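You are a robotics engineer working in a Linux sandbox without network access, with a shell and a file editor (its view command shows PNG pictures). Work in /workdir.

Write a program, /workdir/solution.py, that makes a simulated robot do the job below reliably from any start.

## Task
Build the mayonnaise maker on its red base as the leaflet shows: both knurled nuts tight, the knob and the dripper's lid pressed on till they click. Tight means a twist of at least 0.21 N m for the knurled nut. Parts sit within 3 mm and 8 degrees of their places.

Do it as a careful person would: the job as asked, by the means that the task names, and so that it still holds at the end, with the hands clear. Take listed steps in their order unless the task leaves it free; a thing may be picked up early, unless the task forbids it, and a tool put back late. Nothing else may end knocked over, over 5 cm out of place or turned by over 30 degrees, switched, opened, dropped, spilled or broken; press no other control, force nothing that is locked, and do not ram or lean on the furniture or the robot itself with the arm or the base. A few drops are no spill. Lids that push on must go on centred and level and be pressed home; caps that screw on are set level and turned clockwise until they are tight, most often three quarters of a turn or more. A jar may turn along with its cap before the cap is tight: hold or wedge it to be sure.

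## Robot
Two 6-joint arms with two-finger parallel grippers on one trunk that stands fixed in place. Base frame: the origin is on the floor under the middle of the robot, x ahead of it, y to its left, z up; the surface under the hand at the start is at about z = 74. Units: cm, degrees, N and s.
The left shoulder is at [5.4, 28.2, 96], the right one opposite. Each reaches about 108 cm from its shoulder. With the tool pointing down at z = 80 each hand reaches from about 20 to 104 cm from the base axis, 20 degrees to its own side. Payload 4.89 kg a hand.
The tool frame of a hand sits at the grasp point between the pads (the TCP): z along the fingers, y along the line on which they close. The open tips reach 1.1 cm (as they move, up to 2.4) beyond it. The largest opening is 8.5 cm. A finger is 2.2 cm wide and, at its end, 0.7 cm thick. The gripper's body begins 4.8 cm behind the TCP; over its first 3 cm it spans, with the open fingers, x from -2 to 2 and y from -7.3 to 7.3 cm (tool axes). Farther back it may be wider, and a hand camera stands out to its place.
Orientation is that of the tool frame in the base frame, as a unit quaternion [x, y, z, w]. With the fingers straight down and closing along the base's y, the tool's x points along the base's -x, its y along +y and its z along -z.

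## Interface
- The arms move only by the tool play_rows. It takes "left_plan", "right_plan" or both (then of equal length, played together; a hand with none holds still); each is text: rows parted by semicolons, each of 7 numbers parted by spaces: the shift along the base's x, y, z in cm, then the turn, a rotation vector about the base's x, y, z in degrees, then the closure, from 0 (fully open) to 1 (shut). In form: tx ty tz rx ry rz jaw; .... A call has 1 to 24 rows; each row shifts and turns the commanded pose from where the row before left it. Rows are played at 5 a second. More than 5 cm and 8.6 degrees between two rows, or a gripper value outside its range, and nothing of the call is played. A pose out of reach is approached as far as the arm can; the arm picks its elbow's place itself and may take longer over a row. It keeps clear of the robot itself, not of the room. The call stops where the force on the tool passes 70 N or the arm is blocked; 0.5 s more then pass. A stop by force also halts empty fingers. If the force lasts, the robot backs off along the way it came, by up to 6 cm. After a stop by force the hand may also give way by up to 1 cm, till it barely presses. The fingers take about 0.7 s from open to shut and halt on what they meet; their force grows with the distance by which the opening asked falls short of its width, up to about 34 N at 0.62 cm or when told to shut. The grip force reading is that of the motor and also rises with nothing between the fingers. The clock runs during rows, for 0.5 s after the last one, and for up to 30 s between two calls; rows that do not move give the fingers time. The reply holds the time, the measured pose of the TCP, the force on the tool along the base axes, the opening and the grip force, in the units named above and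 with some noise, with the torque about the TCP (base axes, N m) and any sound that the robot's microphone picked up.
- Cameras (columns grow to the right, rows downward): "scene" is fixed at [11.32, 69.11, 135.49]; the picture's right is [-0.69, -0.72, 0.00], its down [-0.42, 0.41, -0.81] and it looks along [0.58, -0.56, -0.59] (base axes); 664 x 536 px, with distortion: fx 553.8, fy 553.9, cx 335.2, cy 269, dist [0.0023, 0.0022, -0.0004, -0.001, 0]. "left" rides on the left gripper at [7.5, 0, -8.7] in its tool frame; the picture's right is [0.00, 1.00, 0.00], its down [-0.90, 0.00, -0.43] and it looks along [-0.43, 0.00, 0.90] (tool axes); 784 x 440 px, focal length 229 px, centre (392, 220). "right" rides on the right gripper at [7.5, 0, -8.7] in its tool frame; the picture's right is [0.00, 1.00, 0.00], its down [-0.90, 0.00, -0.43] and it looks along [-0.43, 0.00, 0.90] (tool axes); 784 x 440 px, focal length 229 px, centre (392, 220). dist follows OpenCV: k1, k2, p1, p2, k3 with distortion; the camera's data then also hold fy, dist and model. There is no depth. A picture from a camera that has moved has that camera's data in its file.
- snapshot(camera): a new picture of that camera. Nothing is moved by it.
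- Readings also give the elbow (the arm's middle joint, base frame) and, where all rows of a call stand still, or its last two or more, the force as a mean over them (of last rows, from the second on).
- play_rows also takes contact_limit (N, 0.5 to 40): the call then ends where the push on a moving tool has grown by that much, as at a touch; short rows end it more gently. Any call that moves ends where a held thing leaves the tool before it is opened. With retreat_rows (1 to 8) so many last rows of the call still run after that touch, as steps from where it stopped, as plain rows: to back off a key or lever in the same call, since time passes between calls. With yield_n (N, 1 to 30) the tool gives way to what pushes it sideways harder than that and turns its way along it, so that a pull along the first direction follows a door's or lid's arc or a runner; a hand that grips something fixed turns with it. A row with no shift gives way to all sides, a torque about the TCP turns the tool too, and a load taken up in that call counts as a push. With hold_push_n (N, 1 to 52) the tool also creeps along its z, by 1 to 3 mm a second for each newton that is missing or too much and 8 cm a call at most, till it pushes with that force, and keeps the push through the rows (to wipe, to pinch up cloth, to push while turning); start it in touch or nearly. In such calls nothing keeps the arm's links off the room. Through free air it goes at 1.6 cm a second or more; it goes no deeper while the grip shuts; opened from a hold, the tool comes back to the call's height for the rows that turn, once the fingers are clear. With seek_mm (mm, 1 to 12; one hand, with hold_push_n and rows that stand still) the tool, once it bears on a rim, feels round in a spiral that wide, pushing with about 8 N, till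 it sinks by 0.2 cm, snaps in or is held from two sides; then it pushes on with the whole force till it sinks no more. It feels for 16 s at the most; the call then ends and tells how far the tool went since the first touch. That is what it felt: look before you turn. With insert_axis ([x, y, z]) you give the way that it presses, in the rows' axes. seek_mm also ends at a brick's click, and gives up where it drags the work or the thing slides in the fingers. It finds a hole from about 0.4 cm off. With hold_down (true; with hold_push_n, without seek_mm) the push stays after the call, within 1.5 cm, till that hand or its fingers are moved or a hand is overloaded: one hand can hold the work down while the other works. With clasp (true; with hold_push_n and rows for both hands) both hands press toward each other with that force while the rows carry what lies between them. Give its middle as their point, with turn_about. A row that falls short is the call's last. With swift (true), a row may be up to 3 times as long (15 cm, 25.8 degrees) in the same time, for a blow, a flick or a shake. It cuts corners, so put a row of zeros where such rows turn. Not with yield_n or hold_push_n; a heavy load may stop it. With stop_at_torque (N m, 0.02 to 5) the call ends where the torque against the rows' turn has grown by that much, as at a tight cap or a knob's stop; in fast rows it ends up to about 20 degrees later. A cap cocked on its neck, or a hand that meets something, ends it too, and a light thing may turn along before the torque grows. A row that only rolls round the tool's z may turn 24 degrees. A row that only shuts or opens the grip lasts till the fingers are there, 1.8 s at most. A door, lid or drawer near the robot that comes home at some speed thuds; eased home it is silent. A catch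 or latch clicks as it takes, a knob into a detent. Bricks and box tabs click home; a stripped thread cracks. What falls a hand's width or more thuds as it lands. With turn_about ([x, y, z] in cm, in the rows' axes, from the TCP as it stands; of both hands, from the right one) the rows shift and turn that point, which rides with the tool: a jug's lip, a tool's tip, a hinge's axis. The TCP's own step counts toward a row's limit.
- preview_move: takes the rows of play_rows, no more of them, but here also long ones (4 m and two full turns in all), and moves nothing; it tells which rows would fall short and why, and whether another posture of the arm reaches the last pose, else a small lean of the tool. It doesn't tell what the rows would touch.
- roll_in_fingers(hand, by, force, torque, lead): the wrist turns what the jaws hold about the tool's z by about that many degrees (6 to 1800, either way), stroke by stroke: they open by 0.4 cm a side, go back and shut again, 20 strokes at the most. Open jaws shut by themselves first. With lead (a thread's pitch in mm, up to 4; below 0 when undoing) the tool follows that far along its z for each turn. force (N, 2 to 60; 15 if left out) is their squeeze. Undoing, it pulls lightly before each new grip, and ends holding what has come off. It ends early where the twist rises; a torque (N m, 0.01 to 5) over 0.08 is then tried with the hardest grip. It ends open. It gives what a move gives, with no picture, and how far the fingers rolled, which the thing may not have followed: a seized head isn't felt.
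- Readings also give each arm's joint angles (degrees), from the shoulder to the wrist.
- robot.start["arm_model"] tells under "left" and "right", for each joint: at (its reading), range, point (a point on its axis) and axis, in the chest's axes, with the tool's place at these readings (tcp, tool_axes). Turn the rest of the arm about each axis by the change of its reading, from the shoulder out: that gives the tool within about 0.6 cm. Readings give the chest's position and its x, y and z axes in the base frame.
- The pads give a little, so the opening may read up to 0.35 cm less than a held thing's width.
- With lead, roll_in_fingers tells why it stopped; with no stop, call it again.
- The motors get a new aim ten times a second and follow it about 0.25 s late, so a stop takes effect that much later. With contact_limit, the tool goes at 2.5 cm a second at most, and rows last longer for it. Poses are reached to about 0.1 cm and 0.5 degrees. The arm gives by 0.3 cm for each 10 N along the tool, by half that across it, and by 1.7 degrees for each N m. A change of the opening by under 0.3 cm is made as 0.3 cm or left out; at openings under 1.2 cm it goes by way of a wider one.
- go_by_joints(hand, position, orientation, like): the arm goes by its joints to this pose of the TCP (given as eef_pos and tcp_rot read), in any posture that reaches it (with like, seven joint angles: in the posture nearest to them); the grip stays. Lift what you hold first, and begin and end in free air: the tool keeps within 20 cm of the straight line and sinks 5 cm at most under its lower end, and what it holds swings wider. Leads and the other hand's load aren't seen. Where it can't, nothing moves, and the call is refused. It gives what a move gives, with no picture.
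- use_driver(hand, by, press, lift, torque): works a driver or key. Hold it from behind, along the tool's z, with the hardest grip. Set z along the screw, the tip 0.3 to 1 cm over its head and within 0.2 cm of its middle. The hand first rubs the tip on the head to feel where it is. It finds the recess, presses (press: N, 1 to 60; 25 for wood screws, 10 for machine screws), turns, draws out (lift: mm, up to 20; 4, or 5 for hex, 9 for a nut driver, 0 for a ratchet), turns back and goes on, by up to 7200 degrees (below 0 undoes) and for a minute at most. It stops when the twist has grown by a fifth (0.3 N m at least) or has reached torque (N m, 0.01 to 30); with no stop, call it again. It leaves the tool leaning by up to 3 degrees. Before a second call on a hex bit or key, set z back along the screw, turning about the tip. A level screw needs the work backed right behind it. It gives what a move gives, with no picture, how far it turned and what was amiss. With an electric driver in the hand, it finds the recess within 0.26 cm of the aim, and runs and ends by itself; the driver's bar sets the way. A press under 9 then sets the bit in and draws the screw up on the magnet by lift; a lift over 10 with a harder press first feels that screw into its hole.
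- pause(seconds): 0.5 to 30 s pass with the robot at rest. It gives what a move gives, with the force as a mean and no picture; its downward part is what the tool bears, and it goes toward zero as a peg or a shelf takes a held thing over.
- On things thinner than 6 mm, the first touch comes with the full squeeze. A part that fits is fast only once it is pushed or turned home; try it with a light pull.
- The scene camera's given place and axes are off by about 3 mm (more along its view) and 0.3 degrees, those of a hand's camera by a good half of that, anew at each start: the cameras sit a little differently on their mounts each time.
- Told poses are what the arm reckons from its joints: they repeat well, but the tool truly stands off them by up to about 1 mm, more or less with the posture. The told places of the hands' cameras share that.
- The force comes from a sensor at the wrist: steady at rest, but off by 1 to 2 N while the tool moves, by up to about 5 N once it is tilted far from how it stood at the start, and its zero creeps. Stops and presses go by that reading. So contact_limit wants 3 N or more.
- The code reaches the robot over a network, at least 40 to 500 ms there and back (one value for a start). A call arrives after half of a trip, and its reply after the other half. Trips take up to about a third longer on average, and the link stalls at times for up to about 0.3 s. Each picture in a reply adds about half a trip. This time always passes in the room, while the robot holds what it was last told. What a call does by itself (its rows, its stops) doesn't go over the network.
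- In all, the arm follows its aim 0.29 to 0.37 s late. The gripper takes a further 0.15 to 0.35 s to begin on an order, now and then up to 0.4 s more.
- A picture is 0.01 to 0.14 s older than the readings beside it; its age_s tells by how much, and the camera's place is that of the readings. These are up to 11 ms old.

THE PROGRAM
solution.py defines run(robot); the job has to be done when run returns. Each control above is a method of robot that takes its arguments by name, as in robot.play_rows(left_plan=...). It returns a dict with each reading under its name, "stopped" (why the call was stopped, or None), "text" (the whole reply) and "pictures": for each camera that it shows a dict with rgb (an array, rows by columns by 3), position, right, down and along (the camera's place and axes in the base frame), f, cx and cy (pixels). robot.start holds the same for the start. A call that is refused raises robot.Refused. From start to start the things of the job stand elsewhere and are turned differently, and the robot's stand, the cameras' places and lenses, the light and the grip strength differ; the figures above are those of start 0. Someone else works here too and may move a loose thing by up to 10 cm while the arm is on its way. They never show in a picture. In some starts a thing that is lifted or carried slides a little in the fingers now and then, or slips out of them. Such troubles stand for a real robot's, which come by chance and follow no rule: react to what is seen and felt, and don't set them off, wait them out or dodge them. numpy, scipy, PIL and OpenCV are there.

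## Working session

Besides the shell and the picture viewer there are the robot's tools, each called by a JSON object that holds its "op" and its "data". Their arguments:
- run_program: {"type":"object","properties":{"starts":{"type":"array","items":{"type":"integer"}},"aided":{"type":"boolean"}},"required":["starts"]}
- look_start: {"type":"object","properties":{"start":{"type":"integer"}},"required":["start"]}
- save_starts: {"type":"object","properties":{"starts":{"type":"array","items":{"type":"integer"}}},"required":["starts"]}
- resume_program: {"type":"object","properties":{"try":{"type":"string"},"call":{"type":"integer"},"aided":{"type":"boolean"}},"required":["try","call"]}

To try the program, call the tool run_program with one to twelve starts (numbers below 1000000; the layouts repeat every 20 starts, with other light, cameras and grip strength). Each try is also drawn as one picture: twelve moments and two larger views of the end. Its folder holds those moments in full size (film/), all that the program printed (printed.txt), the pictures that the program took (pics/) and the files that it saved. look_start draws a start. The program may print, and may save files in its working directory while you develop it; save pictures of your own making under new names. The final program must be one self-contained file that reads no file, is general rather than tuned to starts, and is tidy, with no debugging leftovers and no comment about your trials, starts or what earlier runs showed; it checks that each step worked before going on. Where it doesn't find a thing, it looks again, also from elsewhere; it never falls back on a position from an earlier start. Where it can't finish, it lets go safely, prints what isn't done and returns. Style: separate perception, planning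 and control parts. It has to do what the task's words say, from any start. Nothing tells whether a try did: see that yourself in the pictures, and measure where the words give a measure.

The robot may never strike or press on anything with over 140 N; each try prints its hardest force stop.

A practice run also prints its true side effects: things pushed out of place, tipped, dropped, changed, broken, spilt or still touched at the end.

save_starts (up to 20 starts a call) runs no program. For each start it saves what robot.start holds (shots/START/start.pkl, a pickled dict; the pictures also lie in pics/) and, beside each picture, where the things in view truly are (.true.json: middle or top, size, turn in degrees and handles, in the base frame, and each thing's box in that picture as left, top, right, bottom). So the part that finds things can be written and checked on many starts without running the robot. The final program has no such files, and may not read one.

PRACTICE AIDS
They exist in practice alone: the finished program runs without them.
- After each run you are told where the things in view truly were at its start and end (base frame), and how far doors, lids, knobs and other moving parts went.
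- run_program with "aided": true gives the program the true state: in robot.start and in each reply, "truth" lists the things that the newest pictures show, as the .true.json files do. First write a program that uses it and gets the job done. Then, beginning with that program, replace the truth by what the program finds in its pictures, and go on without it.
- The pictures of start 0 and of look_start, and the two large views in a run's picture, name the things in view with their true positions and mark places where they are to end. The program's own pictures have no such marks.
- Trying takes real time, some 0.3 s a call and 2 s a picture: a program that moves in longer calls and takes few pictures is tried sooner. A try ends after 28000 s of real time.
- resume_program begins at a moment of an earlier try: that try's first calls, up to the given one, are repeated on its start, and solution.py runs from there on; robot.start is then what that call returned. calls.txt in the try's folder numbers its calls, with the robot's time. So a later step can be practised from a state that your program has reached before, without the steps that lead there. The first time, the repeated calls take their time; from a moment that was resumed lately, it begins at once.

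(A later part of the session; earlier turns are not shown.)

View /workdir/v/a.png

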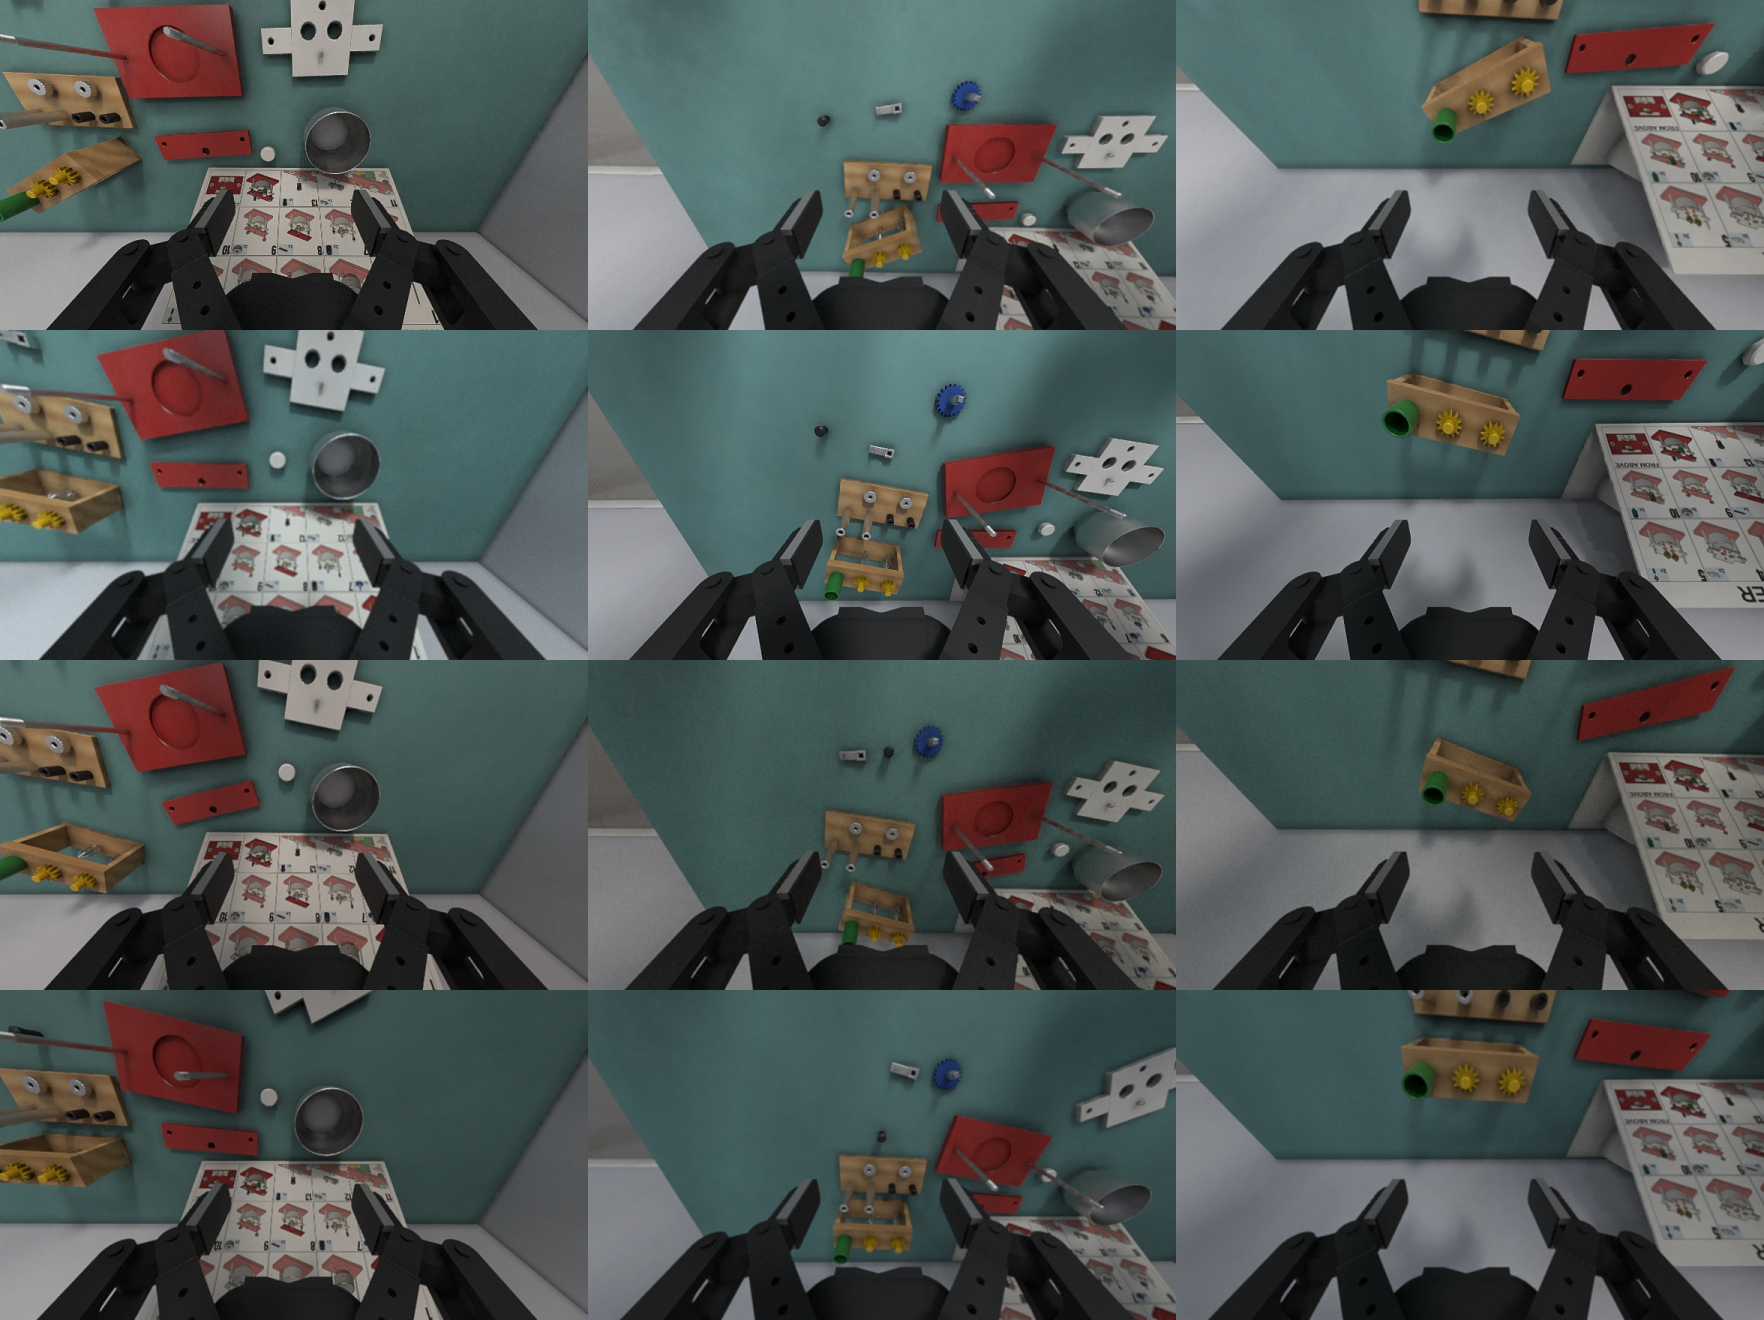

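```bash
cd /workdir && ls && wc -l src/*.py *.py && cat src/1_model.py
```

```text
cal0.py
col.py
core0.py
crop.py
dev_truthjob.py
ds.py
g.py
last.sh
leaf.py
lib0.py
lib1.py
m2.py
meas.py
mech.py
mech2.py
mech3.py
mech_head.py
mont.py
pics
plancheck.py
runs
shots
solution.py
src
start0
tab.py
v
  213 src/1_model.py
  127 src/3_plan.py
  125 src/4_control.py
   29 cal0.py
   29 col.py
   39 core0.py
   12 crop.py
  114 dev_truthjob.py
   12 ds.py
   32 g.py
   15 leaf.py
   43 lib0.py
   60 lib1.py
   17 m2.py
   56 meas.py
   74 mech.py
   64 mech2.py
   56 mech3.py
   55 mech_head.py
   12 mont.py
   20 plancheck.py
  472 solution.py
   14 tab.py
 1690 total
"""Builds the mayonnaise maker on its red base, step by step as the leaflet shows.

Lengths are in cm, angles in degrees, forces in N. A pose is a 4 x 4 matrix.
The frame of a part has its origin in its foot, on the axis by which it is mounted.
"""
from dataclasses import dataclass, field

import cv2
import numpy as np
from scipy.optimize import least_squares
from scipy.spatial.transform import Rotation

inv = np.linalg.inv
norm = np.linalg.norm


class Setback(Exception):
    """A step went wrong in a way that another attempt may mend."""


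# ======================================================================================
# Geometry
# ======================================================================================

def frame(position=(0, 0, 0), turn=(0, 0, 0)):
    """Pose from a position and a rotation vector."""
    pose = np.eye(4)
    pose[:3, :3] = cv2.Rodrigues(np.radians(np.array(turn, float)))[0]
    pose[:3, 3] = position
    return pose


def upright(x=0.0, y=0.0, z=0.0, yaw=0.0):
    return frame((x, y, z), (0, 0, yaw))


def transform(pose, points):
    return np.asarray(points) @ pose[:3, :3].T + pose[:3, 3]


def shifted(pose, shift):
    return frame(shift) @ pose


def raised(pose, rise):
    return shifted(pose, (0, 0, rise))


def at_height(pose, z):
    return raised(pose, z - pose[2, 3])


def turn_of(pose):
    return Rotation.from_matrix(pose[:3, :3]).as_rotvec(degrees=True)


def heading(pose):
    """Yaw of a part or of a tool, read from its y axis."""
    return np.degrees(np.arctan2(-pose[0, 1], pose[1, 1]))


def wrap(angle, period=360.0):
    return (angle + period / 2) % period - period / 2


def tool_pose(position=(0, 0, 0), yaw=0.0, pitch=0.0, roll=0.0):
    """Fingers down, the camera behind them; a pitch swings the tips away from the camera."""
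    return (upright(*position, yaw) @ frame(turn=(0, -pitch, 0)) @ frame(turn=(roll, 0, 0))
            @ frame(turn=(0, 180, 0)))


def disc(radius, z0, z1, x=0.0, y=0.0):
    """A solid is an upright prism: middle, half sizes, corner radius, bottom and top."""
    return [x, y, radius, radius, radius, z0, z1]


def slab(x0, x1, y0, y1, z0, z1):
    return [(x0 + x1) / 2, (y0 + y1) / 2, (x1 - x0) / 2, (y1 - y0) / 2, 0.0, z0, z1]


def gaps(solids, points):
    """Signed distances of points from the sides, the tops and the bottoms of solids."""
    solids = np.asarray(solids)
    out = np.abs(points[..., None, :2] - solids[:, :2]) - solids[:, 2:4] + solids[:, 4:5]
    side = norm(np.maximum(out, 0), axis=-1) + np.minimum(out.max(-1), 0) - solids[:, 4]
    return side, points[..., None, 2] - solids[:, 6], solids[:, 5] - points[..., None, 2]


# ======================================================================================
# The robot's hands and the kit
# ======================================================================================

TABLE = 74.0
FULL_OPENING = 8.5
CAMERA_ON_TOOL = (frame((7.5, 0, -8.7)) @ frame(turn=(0, -25.5, 0)) @ frame(turn=(0, 0, 90)))


def tip_depth(opening):
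    """How far the finger tips reach beyond the TCP."""
    return np.interp(opening, [0.0, 1.7, 2.5, 3.4, 5.1, 6.8, 8.5],
                     [2.38, 2.40, 2.37, 2.28, 2.04, 1.65, 1.05])


@dataclass
class Grip:
    """How a kind of part is taken: across which width, how high above its foot and where."""
    width: float
    height: float
    spots: tuple = ()           # (x, y, yaw of the tool); a round part has none
    offset: float = 0.0         # of a round part: from its axis along the closing line
    pitches: tuple = (0, 10, 20, 28, 35)
    room: float = 2.0           # how much wider the fingers are opened


@dataclass
class Kind:
    name: str
    solids: list
    grip: Grip = None
    period: float = 0.0         # the turn after which it looks the same; 0 if round

    @property
    def height(self):
        return max(solid[6] for solid in self.solids)


ROD_X = 8.5
BASE = Kind("base", [slab(-10.5, 10.5, -6.5, 6.5, 0, 2.2), disc(0.4, 2.2, 16.6, -ROD_X),
                     disc(0.4, 2.2, 16.6, ROD_X)], period=180)
BOWL = Kind("bowl", [disc(5.5, 0, 8.2)], Grip(0.4, 6.0, offset=5.4, pitches=(0,)))
PILLAR = Kind("pillar", [disc(0.9, 0, 8.5)], Grip(1.75, 6.8))
DECK = Kind("deck", [slab(-5, 5, -5.8, 5.4, 0, 1.2), slab(-10, 10, -1.8, 1.8, 0, 1.2),
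                     disc(0.4, 1.2, 2.1, 0, 2.2)],
            Grip(3.6, 0.2, ((-6.4, 0, 180), (6.4, 0, 0)), pitches=(0, 10)), 360)
BEATER = Kind("beater", [disc(1.15, 0, 8.9), disc(1.7, 8.9, 9.9), disc(0.7, 9.9, 11.25)],
              Grip(1.4, 10.0), 30)
GEAR = Kind("gear", [disc(2.7, 0, 1.0), disc(0.68, 1.0, 3.7),
                     slab(-0.38, 0.38, -0.38, 0.38, 3.7, 5.1)], Grip(1.4, 1.6), 90)
SPACER = Kind("spacer", [disc(0.9, 0, 2.5)], Grip(1.75, 0.6))
BRIDGE = Kind("bridge", [slab(-10, 10, -1.8, 3.6, 0, 1.0)],
              Grip(5.4, 0.2, tuple((x, 0.9, yaw) for x in (0, -3, 3, -6, 6) for yaw in (0, 180)),
                   pitches=(0, 10), room=1.2), 360)
NUT = Kind("nut", [disc(1.4, 0, 1.6)], Grip(2.75, 0.3, pitches=(0,)))
DRIPPER = Kind("dripper", [disc(0.45, 0, 2.0), disc(1.6, 2.0, 6.6)], Grip(3.2, 4.4))
LID = Kind("lid", [disc(1.3, 0, 0.8), disc(1.6, 0.8, 1.9)], Grip(3.2, 0.8, pitches=(0, 10)))
CRANK = Kind("crank", [slab(-0.85, 0.85, -0.85, 0.85, 0, 1.2), slab(0.85, 4.15, -0.7, 0.7, 0, 1.0),
                       disc(0.25, 1.0, 2.4, 3.4)],
             Grip(1.7, 0.25, ((0, 0, 0), (0, 0, 180)), pitches=(0, 10)), 360)
KNOB = Kind("knob", [disc(0.8, 0, 1.6), disc(0.95, 1.6, 3.2)], Grip(1.85, 1.2))


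@dataclass
class Step:
    """One part going onto its host: its seat, and the height at which it first meets its guide."""
    kind: Kind
    host: Kind
    seat: tuple
    entry: float


LEAFLET = [
    Step(BOWL, BASE, (0, 0, 1.6), 2.2),
    Step(PILLAR, BASE, (-ROD_X, 0, 2.2), 16.6),
    Step(PILLAR, BASE, (ROD_X, 0, 2.2), 16.6),
    Step(DECK, BASE, (0, 0, 10.7), 16.6),
    Step(BEATER, DECK, (-2.2, -1.2, -7.7), 1.2),
    Step(BEATER, DECK, (2.2, -1.2, -7.7), 1.2),
    Step(GEAR, DECK, (0, 2.2, 1.2), 2.2),
    Step(SPACER, BASE, (-ROD_X, 0, 11.9), 16.6),
    Step(SPACER, BASE, (ROD_X, 0, 11.9), 16.6),
    Step(BRIDGE, BASE, (0, 0, 14.4), 17.0),
    Step(NUT, BASE, (-ROD_X, 0, 15.4), 16.6),
    Step(NUT, BASE, (ROD_X, 0, 15.4), 16.6),
    Step(DRIPPER, DECK, (0, -4.4, -0.8), 1.2),
    Step(LID, DRIPPER, (0, 0, 5.8), 6.6),
    Step(CRANK, GEAR, (0, 0, 3.7), 5.1),
    Step(KNOB, CRANK, (3.4, 0, 1.0), 2.4),
]


@dataclass(eq=False)
class Item:
    """One real part, and what is known of where it is."""
    kind: Kind
    pose: np.ndarray
    mounted: bool = False

    @property
    def top(self):
        return self.pose[2, 3] + self.kind.height


@dataclass
class World:
    items: list = field(default_factory=list)
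    fixtures: list = field(default_factory=list)

    def loose(self, kind):
        return [item for item in self.items if item.kind is kind and not item.mounted]

    def mounted(self, kind):
        return next(item for item in self.items if item.kind is kind and item.mounted)

    def others(self, item):
        return [other for other in self.items + self.fixtures if other is not item]

    def skyline(self, without=None):
        return max(other.top for other in self.others(without))

    def seat(self, step):
        return self.mounted(step.host).pose @ frame(step.seat)
```

```bash
cd /workdir && cat src/3_plan.py src/4_control.py
```

```text
# ======================================================================================
# Planning
# ======================================================================================

SHOULDERS = {"left": np.array([6.0, 42.0, 96.0]), "right": np.array([6.0, -42.0, 96.0])}
LONGEST_STRETCH = 80.3
LEAST_CLEARANCE = 0.2
CARRY_MARGIN = 1.5


def wrist_of(side, tool):
    """The arm's bearing, its two wrist joints, and how far it has to stretch for a tool pose."""
    near = tool[:3, 3] - 24.2 * tool[:3, 2] - SHOULDERS[side]
    offset = 13.4 if side == "right" else -13.4
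    bearing = np.arctan2(near[1], near[0]) - np.arcsin(offset / max(norm(near[:2]), 14.0))
    across = np.array([-np.sin(bearing), np.cos(bearing), 0.0])
    link = np.cross(across, tool[:3, 2])
    far = near + 10.0 * link / norm(link) - offset * across
    return np.degrees(bearing), np.array([near, far]) + SHOULDERS[side], norm(far)


def reachable(side, tool):
    bearing, _, stretch = wrist_of(side, tool)
    return 25.0 < stretch < LONGEST_STRETCH and abs(wrap(heading(tool) - bearing)) < 150.0


def hand_hull(opening):
    """Points on the outside of the gripper and its camera, in the tool frame."""
    half, points = opening / 2, []
    for rise in np.arange(0.0, 13.1, 0.75):
        outer = np.interp(rise, [2.0, 3.7, 4.5, 8.0, 10.5, 12.0],
                          [half + 0.75, half + 1.4, half + 3.1, max(half + 3.1, 6.3), 6.3, 4.3])
        inner = half if rise < 7.0 else 0.0
        thick = np.interp(rise, [3.7, 4.5, 9.5, 10.5], [1.1, 2.0, 2.0, 3.8])
        points += [(x, sign * y, tip_depth(opening) - rise) for sign in (-1, 1)
                   for x in np.linspace(-thick, thick, 5)
                   for y in np.linspace(inner, outer, int(outer - inner) + 2)]
    points += [(x, y, -7.0) for x in np.linspace(5, 10, 6) for y in np.linspace(-2.3, 2.3, 5)]
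    return np.array(points)


def clearance(side, tool, hull, obstacles):
    """Least distance of the hand from the obstacles, each taken as solid down to the table."""
    points = np.vstack([transform(tool, hull), wrist_of(side, tool)[1]])
    girth = np.r_[np.zeros(len(hull)), 7.0, 7.0]
    least = 3.0
    for obstacle in obstacles:
        beside, above, _ = gaps(obstacle.kind.solids, transform(inv(obstacle.pose), points))
        least = min(least, (np.maximum(beside, above).min(-1) - girth).min())
    return least


@dataclass
class Plan:
    side: str
    grasp: np.ndarray           # the tool in the frame of the part
    spin: float                 # the part's turn about its seat


class Planner:
    """Chooses the hand, the grasp and the places to look from."""

    def __init__(self, world):
        self.world = world

    def travel_height(self):
        return self.world.skyline() + 2.0 + tip_depth(0.0)

    def carry_height(self, item):
        """Height of the foot of a part that is carried."""
        return self.world.skyline(without=item) + CARRY_MARGIN

    @staticmethod
    def grasps(kind):
        grip = kind.grip
        spots = grip.spots or [(*transform(upright(yaw=yaw), (0, -grip.offset, 0))[:2], yaw)
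                               for yaw in range(-180, 180, 15)]
        for pitch in grip.pitches:
            for x, y, yaw in spots:
                height = grip.height + 1.1 * np.sin(np.radians(pitch))
                tips = tool_pose((x, y, height), yaw, pitch)
                off_middle = abs(x) if kind is BRIDGE else 0.0
                yield tips @ frame((0, 0, -tip_depth(grip.width))), (pitch / 15) ** 2 + off_middle

    def _cost(self, side, item, part, grasp, hull):
        """How awkward it is to hold the part at this pose, and to lift it straight up from there."""
        tool = part @ grasp
        lifted = raised(tool, self.carry_height(item) - part[2, 3])
        if not (reachable(side, tool) and reachable(side, lifted)):
            return np.inf
        room = clearance(side, tool, hull, self.world.others(item))
        if room < LEAST_CLEARANCE:
            return np.inf
        bearing, _, stretch = wrist_of(side, lifted)
        return ((wrap(heading(tool) - bearing) / 120) ** 2 + 6 * max(0.0, 1.2 - room) ** 2
                + max(0.0, stretch - 74.0) / 8)

    def plan(self, item, goal, spins, sides=SHOULDERS):
        """The least awkward way to take an item to a goal, or None."""
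        grip = item.kind.grip
        hull = hand_hull(grip.width + grip.room)
        picks = [(cost + self._cost(side, item, item.pose, grasp, hull), side, grasp)
                 for side in sides for grasp, cost in self.grasps(item.kind)]
        best, best_cost, known = None, np.inf, {}
        for cost, side, grasp in sorted(picks, key=lambda pick: pick[0]):
            if cost >= best_cost:
                break
            for spin in spins:
                part = goal @ upright(yaw=spin)
                key = (side, (np.round(part @ grasp, 2) + 0.0).tobytes())
                if key not in known:
                    known[key] = self._cost(side, item, part, grasp, hull)
                if cost + known[key] < best_cost:
                    best, best_cost = Plan(side, grasp, spin), cost + known[key]
        return best

    def overlook(self, side, tool, point, height=None):
        """A tool pose, turned like the given one, with the camera as nearly above a point as it goes."""
        tool = at_height(tool, height or self.travel_height())
        shift = np.r_[point[:2] - (tool @ CAMERA_ON_TOOL)[:2, 3], 0.0]
        shift += tool[:3, 0] * [1, 1, 0] * 2.0
        for share in (1.0, 0.75, 0.5, 0.25):
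            if reachable(side, shifted(tool, share * shift)):
                return shifted(tool, share * shift)
        return tool


# ======================================================================================
# Control
# ======================================================================================

class Link:
    """The line to the robot: keeps the newest readings and all that was heard."""

    def __init__(self, robot):
        self.robot = robot
        self.readings = dict(robot.start)
        self.heard = []

    def call(self, name, **arguments):
        try:
            reply = getattr(self.robot, name)(**arguments)
        except self.robot.Refused as refusal:
            raise Setback(f"{name} was refused: {refusal}") from refusal
        self.readings.update(reply)
        self.heard += [line for line in reply["text"].splitlines() if line.startswith("heard")]
        return reply


class Arm:
    def __init__(self, link, side):
        self.link = link
        self.side = side
        self.closure = 0.0

    def _reading(self, name):
        return np.array(self.link.readings[f"{self.side}_{name}"], float)

    @property
    def pose(self):
        turn = Rotation.from_quat(self._reading("tcp_rot")).as_rotvec(degrees=True)
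        return frame(self._reading("eef_pos"), turn)

    @property
    def opening(self):
        return float(self._reading("width"))

    @property
    def twist(self):
        return float(self._reading("wrist_torque")[2])

    def _play(self, steps, **options):
        """Plays rows of shifts and turns; gives the reason if they were stopped."""
        for first in range(0, len(steps), 24):
            rows = ";".join(" ".join(f"{value:.4f}" for value in (*step, self.closure))
                            for step in steps[first:first + 24])
            stopped = self.link.call("play_rows", **{f"{self.side}_plan": rows}, **options)["stopped"]
            if stopped:
                return stopped
        return None

    def _path(self, goal, pace):
        """Rows along a straight line that turn the wrist the way which keeps it within its range."""
        start, joints = self.pose, self._reading("joint angles")
        bearing = wrist_of(self.side, goal)[0]
        wound = (joints[0] - joints[6]) * (1 if self.side == "right" else -1)
        yaw_from = wound + wrap(heading(start) - wound)
        yaw_to = bearing + wrap(heading(goal) - bearing)
        lean = turn_of(upright(yaw=-yaw_to) @ goal @ inv(upright(yaw=-yaw_from) @ start))
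        shift = goal[:3, 3] - start[:3, 3]
        count = int(max(norm(shift) / pace, (abs(yaw_to - yaw_from) + norm(lean)) / 7.5)) + 1
        turns = [upright(yaw=yaw_from + share * (yaw_to - yaw_from)) @ frame(turn=share * lean)
                 @ upright(yaw=-yaw_from) for share in np.linspace(0, 1, count + 1)]
        return [np.r_[shift / count, turn_of(after @ before.T)]
                for before, after in zip(turns, turns[1:])]

    def move(self, goal, exact=False):
        """Goes through free air to a pose, and makes sure that it got there."""
        within = (0.05, 0.35) if exact else (0.4, 1.5)
        for attempt in range(4):
            error = inv(self.pose) @ goal
            if norm(error[:3, 3]) < within[0] and norm(turn_of(error)) < within[1]:
                return
            if attempt < 3:
                stopped = self._play(self._path(goal, 3.5) + [np.zeros(6)] * (1 + exact))
                if stopped:
                    raise Setback(stopped)
        if norm(error[:3, 3]) > 0.5:
            raise Setback(f"the {self.side} hand did not get to where it was sent")

    def feel(self, goal, force=5.0, pace=0.3):
        """Goes gently toward a pose; tells whether it touched something on the way."""
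        stopped = self._play(self._path(goal, pace), contact_limit=force)
        if stopped and "force" not in stopped:
            raise Setback(stopped)
        return bool(stopped)

    def travel(self, goal, height, exact=False):
        """Goes up to a safe height, across, and down to a pose."""
        if self.pose[2, 3] < height - 0.3:
            self.move(at_height(self.pose, height))
        if goal[2, 3] < height - 0.3:
            self.move(at_height(goal, height))
        self.move(goal, exact)

    def open(self, opening):
        closure = float(np.clip(1 - opening / FULL_OPENING, 0, 1))
        if closure != self.closure:
            self.closure = closure
            self._play([np.zeros(6)] * 2)

    def shut(self):
        self.open(0.0)

    def press(self, force):
        self._play([np.zeros(6)] * 10, hold_push_n=force)

    def screw(self, torque, lead):
        """Turns a nut down for a while; tells whether it came to a stop."""
        reply = self.link.call("roll_in_fingers", hand=self.side, by=1800, force=15,
                               torque=torque, lead=lead)
        self.closure = 1 - self.opening / FULL_OPENING
        return bool(reply["stopped"])

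    def roll(self, angle):
        """Turns about the fingers, clockwise as seen from above, and comes to rest."""
        self._play([np.r_[0, 0, 0, 0, 0, -angle], np.zeros(6), np.zeros(6)])

    def picture(self):
        return self.link.call("snapshot", camera=self.side)["pictures"][self.side]
```

```bash
cd /workdir && cat dev_truthjob.py ds.py
```

```text
import pickle
NAMES={'mixer base':BASE,'mixing bowl':BOWL,'gear deck':DECK,'geared beater':BEATER,'drive gear':GEAR,'top bridge':BRIDGE,'crank arm':CRANK,'oil dripper':DRIPPER,'tall pillar':PILLAR,'short spacer':SPACER,'crank knob':KNOB,'dripper lid':LID,'knurled nut':NUT}
MID={'deck':(0,-.2),'bridge':(0,.9),'crank':(1.65,0)}
np.set_printoptions(suppress=True,precision=2,linewidth=200)
def tpose(t):
    k=NAMES[t['name']];m=MID.get(k.name,(0,0))
    return upright(*t['centre'][:2],t['centre'][2]-k.height/2 if k is not BASE else 74,t['yaw'])@frame((-m[0],-m[1],0))
def run(robot):
    link=Link(robot);arms={s:Arm(link,s) for s in SHOULDERS};world=World();pl=Planner(world);LOG=[];cur={}
    def look(A,tag):
        pic=A.picture();T=link.readings['truth']
        LOG.append(dict(tag=tag,side=A.side,pic={k:v for k,v in pic.items() if k!='rgb'},png=cv2.imencode('.png',pic['rgb'],[cv2.IMWRITE_PNG_COMPRESSION,1])[1],pose=A.pose,opening=A.opening,truth=T,t=link.readings['t'],**cur))
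        return [(NAMES[t['name']],tpose(t),t) for t in T if t['name'] in NAMES]
    def near(T,item,p=None):
        p=item.pose if p is None else p
        c=[(norm(q[:3,3]-p[:3,3]),q,t) for k,q,t in T if k is item.kind]
        return min(c,key=lambda c:c[0]) if c else (99,None,None)
    def add(T):
        for k,q,t in T:
            if not any(i.kind is k and norm(i.pose[:3,3]-q[:3,3])<1 for i in world.items): world.items.append(Item(k,q,k is BASE))
    def park(A): A.travel(tool_pose((42,45 if A.side=='left' else -45,102)),98)
    def cam(c,yaw=0,pitch=0,roll=0):
        t=tool_pose((0,0,0),yaw,pitch,roll);return shifted(t,np.array(c)-(t@CAMERA_ON_TOOL)[:3,3])
    L,R=arms['left'],arms['right']
    try:
        park(R)
        for A,s in((L,1),(R,-1)):
            for c in ([(50,32,110),(66,32,110),(58,12,110)] if s>0 else [(48,-12,110),(62,-12,110),(74,-14,108)]):
                A.move(cam(c,0,15 if c[0]>70 else 0));add(look(A,'survey'))
            b=world.mounted(BASE).pose[:3,3]*[1,1,0]
            for d,y,p,r in(((-3,0,106),0,0,0),((0,3,106),-80,0,0),((0,-3,106),80,0,0),((-10,0,105),0,25,0),((-3,-10,106),0,0,20),((-3,10,106),0,0,-20),((-6,0,118),0,10,0)):
                g=cam(b+d,y,p,r)
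                if not reachable(A.side,g): print('cal unreachable',A.side,d);continue
                A.move(g);add(look(A,'cal'))
            park(A)
        for i in world.items:
            if i.kind in(BEATER,DRIPPER): world.fixtures.append(Item(Kind('rack',[disc(4,0,10)]),upright(*i.pose[:2,3],74)))
            if i.kind in(PILLAR,SPACER): world.fixtures.append(Item(Kind('peg',[disc(.3,0,3.2)]),upright(*i.pose[:2,3],74)))
        print([i.kind.name for i in world.items]);A=R
        for n,step in enumerate(LEAFLET):
            kind=step.kind;cur.update(step=n,kind=kind.name);host=world.mounted(step.host);g=kind.grip
            if not world.loose(kind): print('NOT FOUND',kind.name);continue
            item=min(world.loose(kind),key=lambda i:norm(i.pose[:2,3]-world.seat(step)[:2,3]))
            spins=np.arange(0,360,kind.period or 15)
            for att in range(3):
                plan=pl.plan(item,world.seat(step),spins)
                if plan is None: print('NO PLAN',kind.name,item.pose[:3,3]);raise Setback('no plan')
                if arms[plan.side] is not A: park(A);A=arms[plan.side]
                tool=item.pose@plan.grasp;place=world.seat(step)@upright(yaw=plan.spin)@plan.grasp
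                print('==',kind.name,A.side,'t',link.readings['t'],'pitch %.0f yaw %.0f -> %.0f'%(np.degrees(np.arccos(min(1,-tool[2,2]))),heading(tool),heading(place)),'at',inv(item.pose)[:2,:2]@(tool[:2,3]-item.pose[:2,3]) if kind is BRIDGE else '')
                H=pl.travel_height();A.travel(pl.overlook(A.side,tool,item.pose[:3,3]),H);A.open(g.width+g.room)
                ok=True
                for tag,p in(('above',None),('hover',raised(tool,kind.height-g.height+1.5)),('around',tool)):
                    if tag=='hover': A.travel(p,H,True)
                    if tag=='around' and A.feel(p,6,.8): print('TOUCH on the way down',A.pose[:3,3]-p[:3,3])
                    T=look(A,tag);add([x for x in T if x[0] is NUT and kind is NUT]);d,q,t=near(T,item)
                    if d>.25:
                        print('MOVED at',tag,kind.name,item.pose[:3,3],t);ok=False
                        if q is not None: item.pose=q
                        break
                if ok: break
            A.shut();hold=inv(A.pose)@item.pose
            def inhand(tag):
                nonlocal hold
                T=look(A,tag);d,q,t=near(T,item,A.pose@hold)
                if q is None: print('  not listed',tag);return T
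                h=inv(A.pose)@q;e=h[:3,3]-hold[:3,3]
                if norm(e)>.2 or t['tilt']>1: print('  SLIP',tag,kind.name,'tool',e,'world',q[:3,3]-(A.pose@hold)[:3,3],'tilt',t['tilt'],'yaw',heading(q)-heading(A.pose@hold),'w',A.opening,link.heard[-1:])
                if norm(e)>4: raise Setback('dropped')
                hold=h;return T
            inhand('gripped');up=pl.carry_height(item)-item.pose[2,3]
            A.feel(raised(A.pose,min(up,2.5)),15,.6);A.move(at_height(A.pose,tool[2,3]+up));inhand('lifted')
            goal=lambda z:at_height(world.seat(step),z)@upright(yaw=plan.spin)@inv(hold)
            hi=goal(pl.carry_height(item));seat=world.seat(step)
            side=frame((0,{'deck':10,'bridge':7,'bowl':-4}.get(kind.name,0),0))
            v=pl.overlook(A.side,hi,seat[:3,3],hi[2,3])@side if kind not in(DECK,BRIDGE) else raised(hi@side,3)
            A.move(v if reachable(A.side,v) else hi);T=inhand('target');d,q,t=near(T,host)
            if q is not None: host.pose=upright(*q[:2,3],host.pose[2,3],heading(q) if host.kind.period else heading(host.pose))
            entry=host.pose[2,3]+step.entry
            A.move(goal(pl.carry_height(item)));A.move(goal(entry+.6),True);inhand('over');A.move(goal(entry+.6),True)
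            want=seat[2,3]+(.7 if kind is NUT else .1 if kind in(LID,KNOB) else 0)
            for k in range(5):
                A.feel(goal(want-.3),5,.3);foot=(A.pose@hold)[2,3]
                if foot<want+.25 or kind is GEAR: break
                print('  STUCK',kind.name,'%.2f above'%(foot-want),A._reading('contact_force'));inhand('stuck');A.feel(goal(max(foot,entry)+.4 if foot>entry-1 else foot+.5),15,.5);inhand('backed')
                A.move(shifted(goal((A.pose@hold)[2,3]),.12*np.array([np.cos(k*2.1),np.sin(k*2.1),0])),True);o=A.pose[:3,3]-goal((A.pose@hold)[2,3])[:3,3];hold=inv(A.pose)@shifted(A.pose@hold,-o)
            if kind is GEAR:
                for a in(4,4,4,-4,-4,-4,-4,-4,-4):
                    if foot<want+.25: break
                    plan.spin+=a;A.move(goal(foot+.1));A.feel(goal(want-.3),5,.2);foot=(A.pose@hold)[2,3];print('  wiggle',a,foot-want)
            print('  foot %.2f'%(foot-want));inhand('down');item.pose=at_height(A.pose@hold,seat[2,3]);item.mounted=True
            if kind is NUT:
                for k in range(5):
                    if A.screw(.25,1.25): break
                z0=A.twist;A.move(tool_pose(A.pose[:3,3],30));A.shut();tw=[]
                for k in range(12): A.roll(2);tw.append(round(A.twist-z0,2))
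                print('  twist',k,tw,'foot',(A.pose@hold)[2,3])
            A.open(g.width+min(g.room,1.4));A.feel(raised(A.pose,3),8,1);A.travel(pl.overlook(A.side,A.pose,item.pose[:3,3]),pl.travel_height());d,q,t=near(look(A,'done'),item)
            if q is not None: print('  done',(inv(seat)@q)[:3,3],'yaw',round(wrap(heading(q)-heading(seat))),'tilt',t['tilt']);item.pose=upright(*q[:3,3],heading(q))
            if kind in(LID,KNOB):
                A.shut();p=tool_pose((*item.pose[:2,3],item.top+2.38),heading(A.pose));A.travel(raised(p,1),pl.travel_height(),True);A.feel(raised(p,-.6),4,.2);n=len(link.heard)
                for f in(12,18,25,35,48):
                    A.press(f)
                    if link.heard[n:]: break
                print('  pressed',f,link.heard[n:]);A.travel(pl.overlook(A.side,A.pose,item.pose[:3,3]),pl.travel_height());A.open(6);look(A,'pressed')
            if kind is GEAR: host_spin=wrap(heading(item.pose)-heading(seat),90);item.pose=item.pose@upright(yaw=host_spin-wrap(heading(item.pose)-heading(seat)))
        park(A)
    except Setback as e:
        print('SETBACK',e,link.readings['text'][-300:],link.heard)
        try:
            link.call('pause',seconds=2);print(link.heard);look(A,'after setback');A.move(at_height(A.pose,max(98,A.pose[2,3])));print([t for k,q,t in look(A,'after setback') if k is kind])
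        except Exception as e2: print(e2)
    finally:
        pickle.dump(LOG,open('log.pkl','wb'));print('heard',link.heard)
import pickle,glob,cv2,numpy as np
exec(open('src/1_model.py').read())
NAMES={'mixer base':BASE,'mixing bowl':BOWL,'gear deck':DECK,'geared beater':BEATER,'drive gear':GEAR,'top bridge':BRIDGE,'crank arm':CRANK,'oil dripper':DRIPPER,'tall pillar':PILLAR,'short spacer':SPACER,'crank knob':KNOB,'dripper lid':LID,'knurled nut':NUT}
MID={'deck':(0,-.2),'bridge':(0,.9),'crank':(1.65,0)}
np.set_printoptions(suppress=True,precision=2,linewidth=200)
def tpose(t):
    k=NAMES[t['name']];m=MID.get(k.name,(0,0))
    return upright(*t['centre'][:2],t['foot_top_z'][0] if t['tilt']<1 else t['centre'][2]-k.height/2,t['yaw'])@frame((-m[0],-m[1],0))
def things(e): return [(NAMES[t['name']],tpose(t)) for t in e['truth'] if t['name'] in NAMES]
def load(d):
    return pickle.load(open(d+'/log.pkl','rb'))
def pic(e): return dict(e['pic'],rgb=cv2.imdecode(e['png'],1))
```

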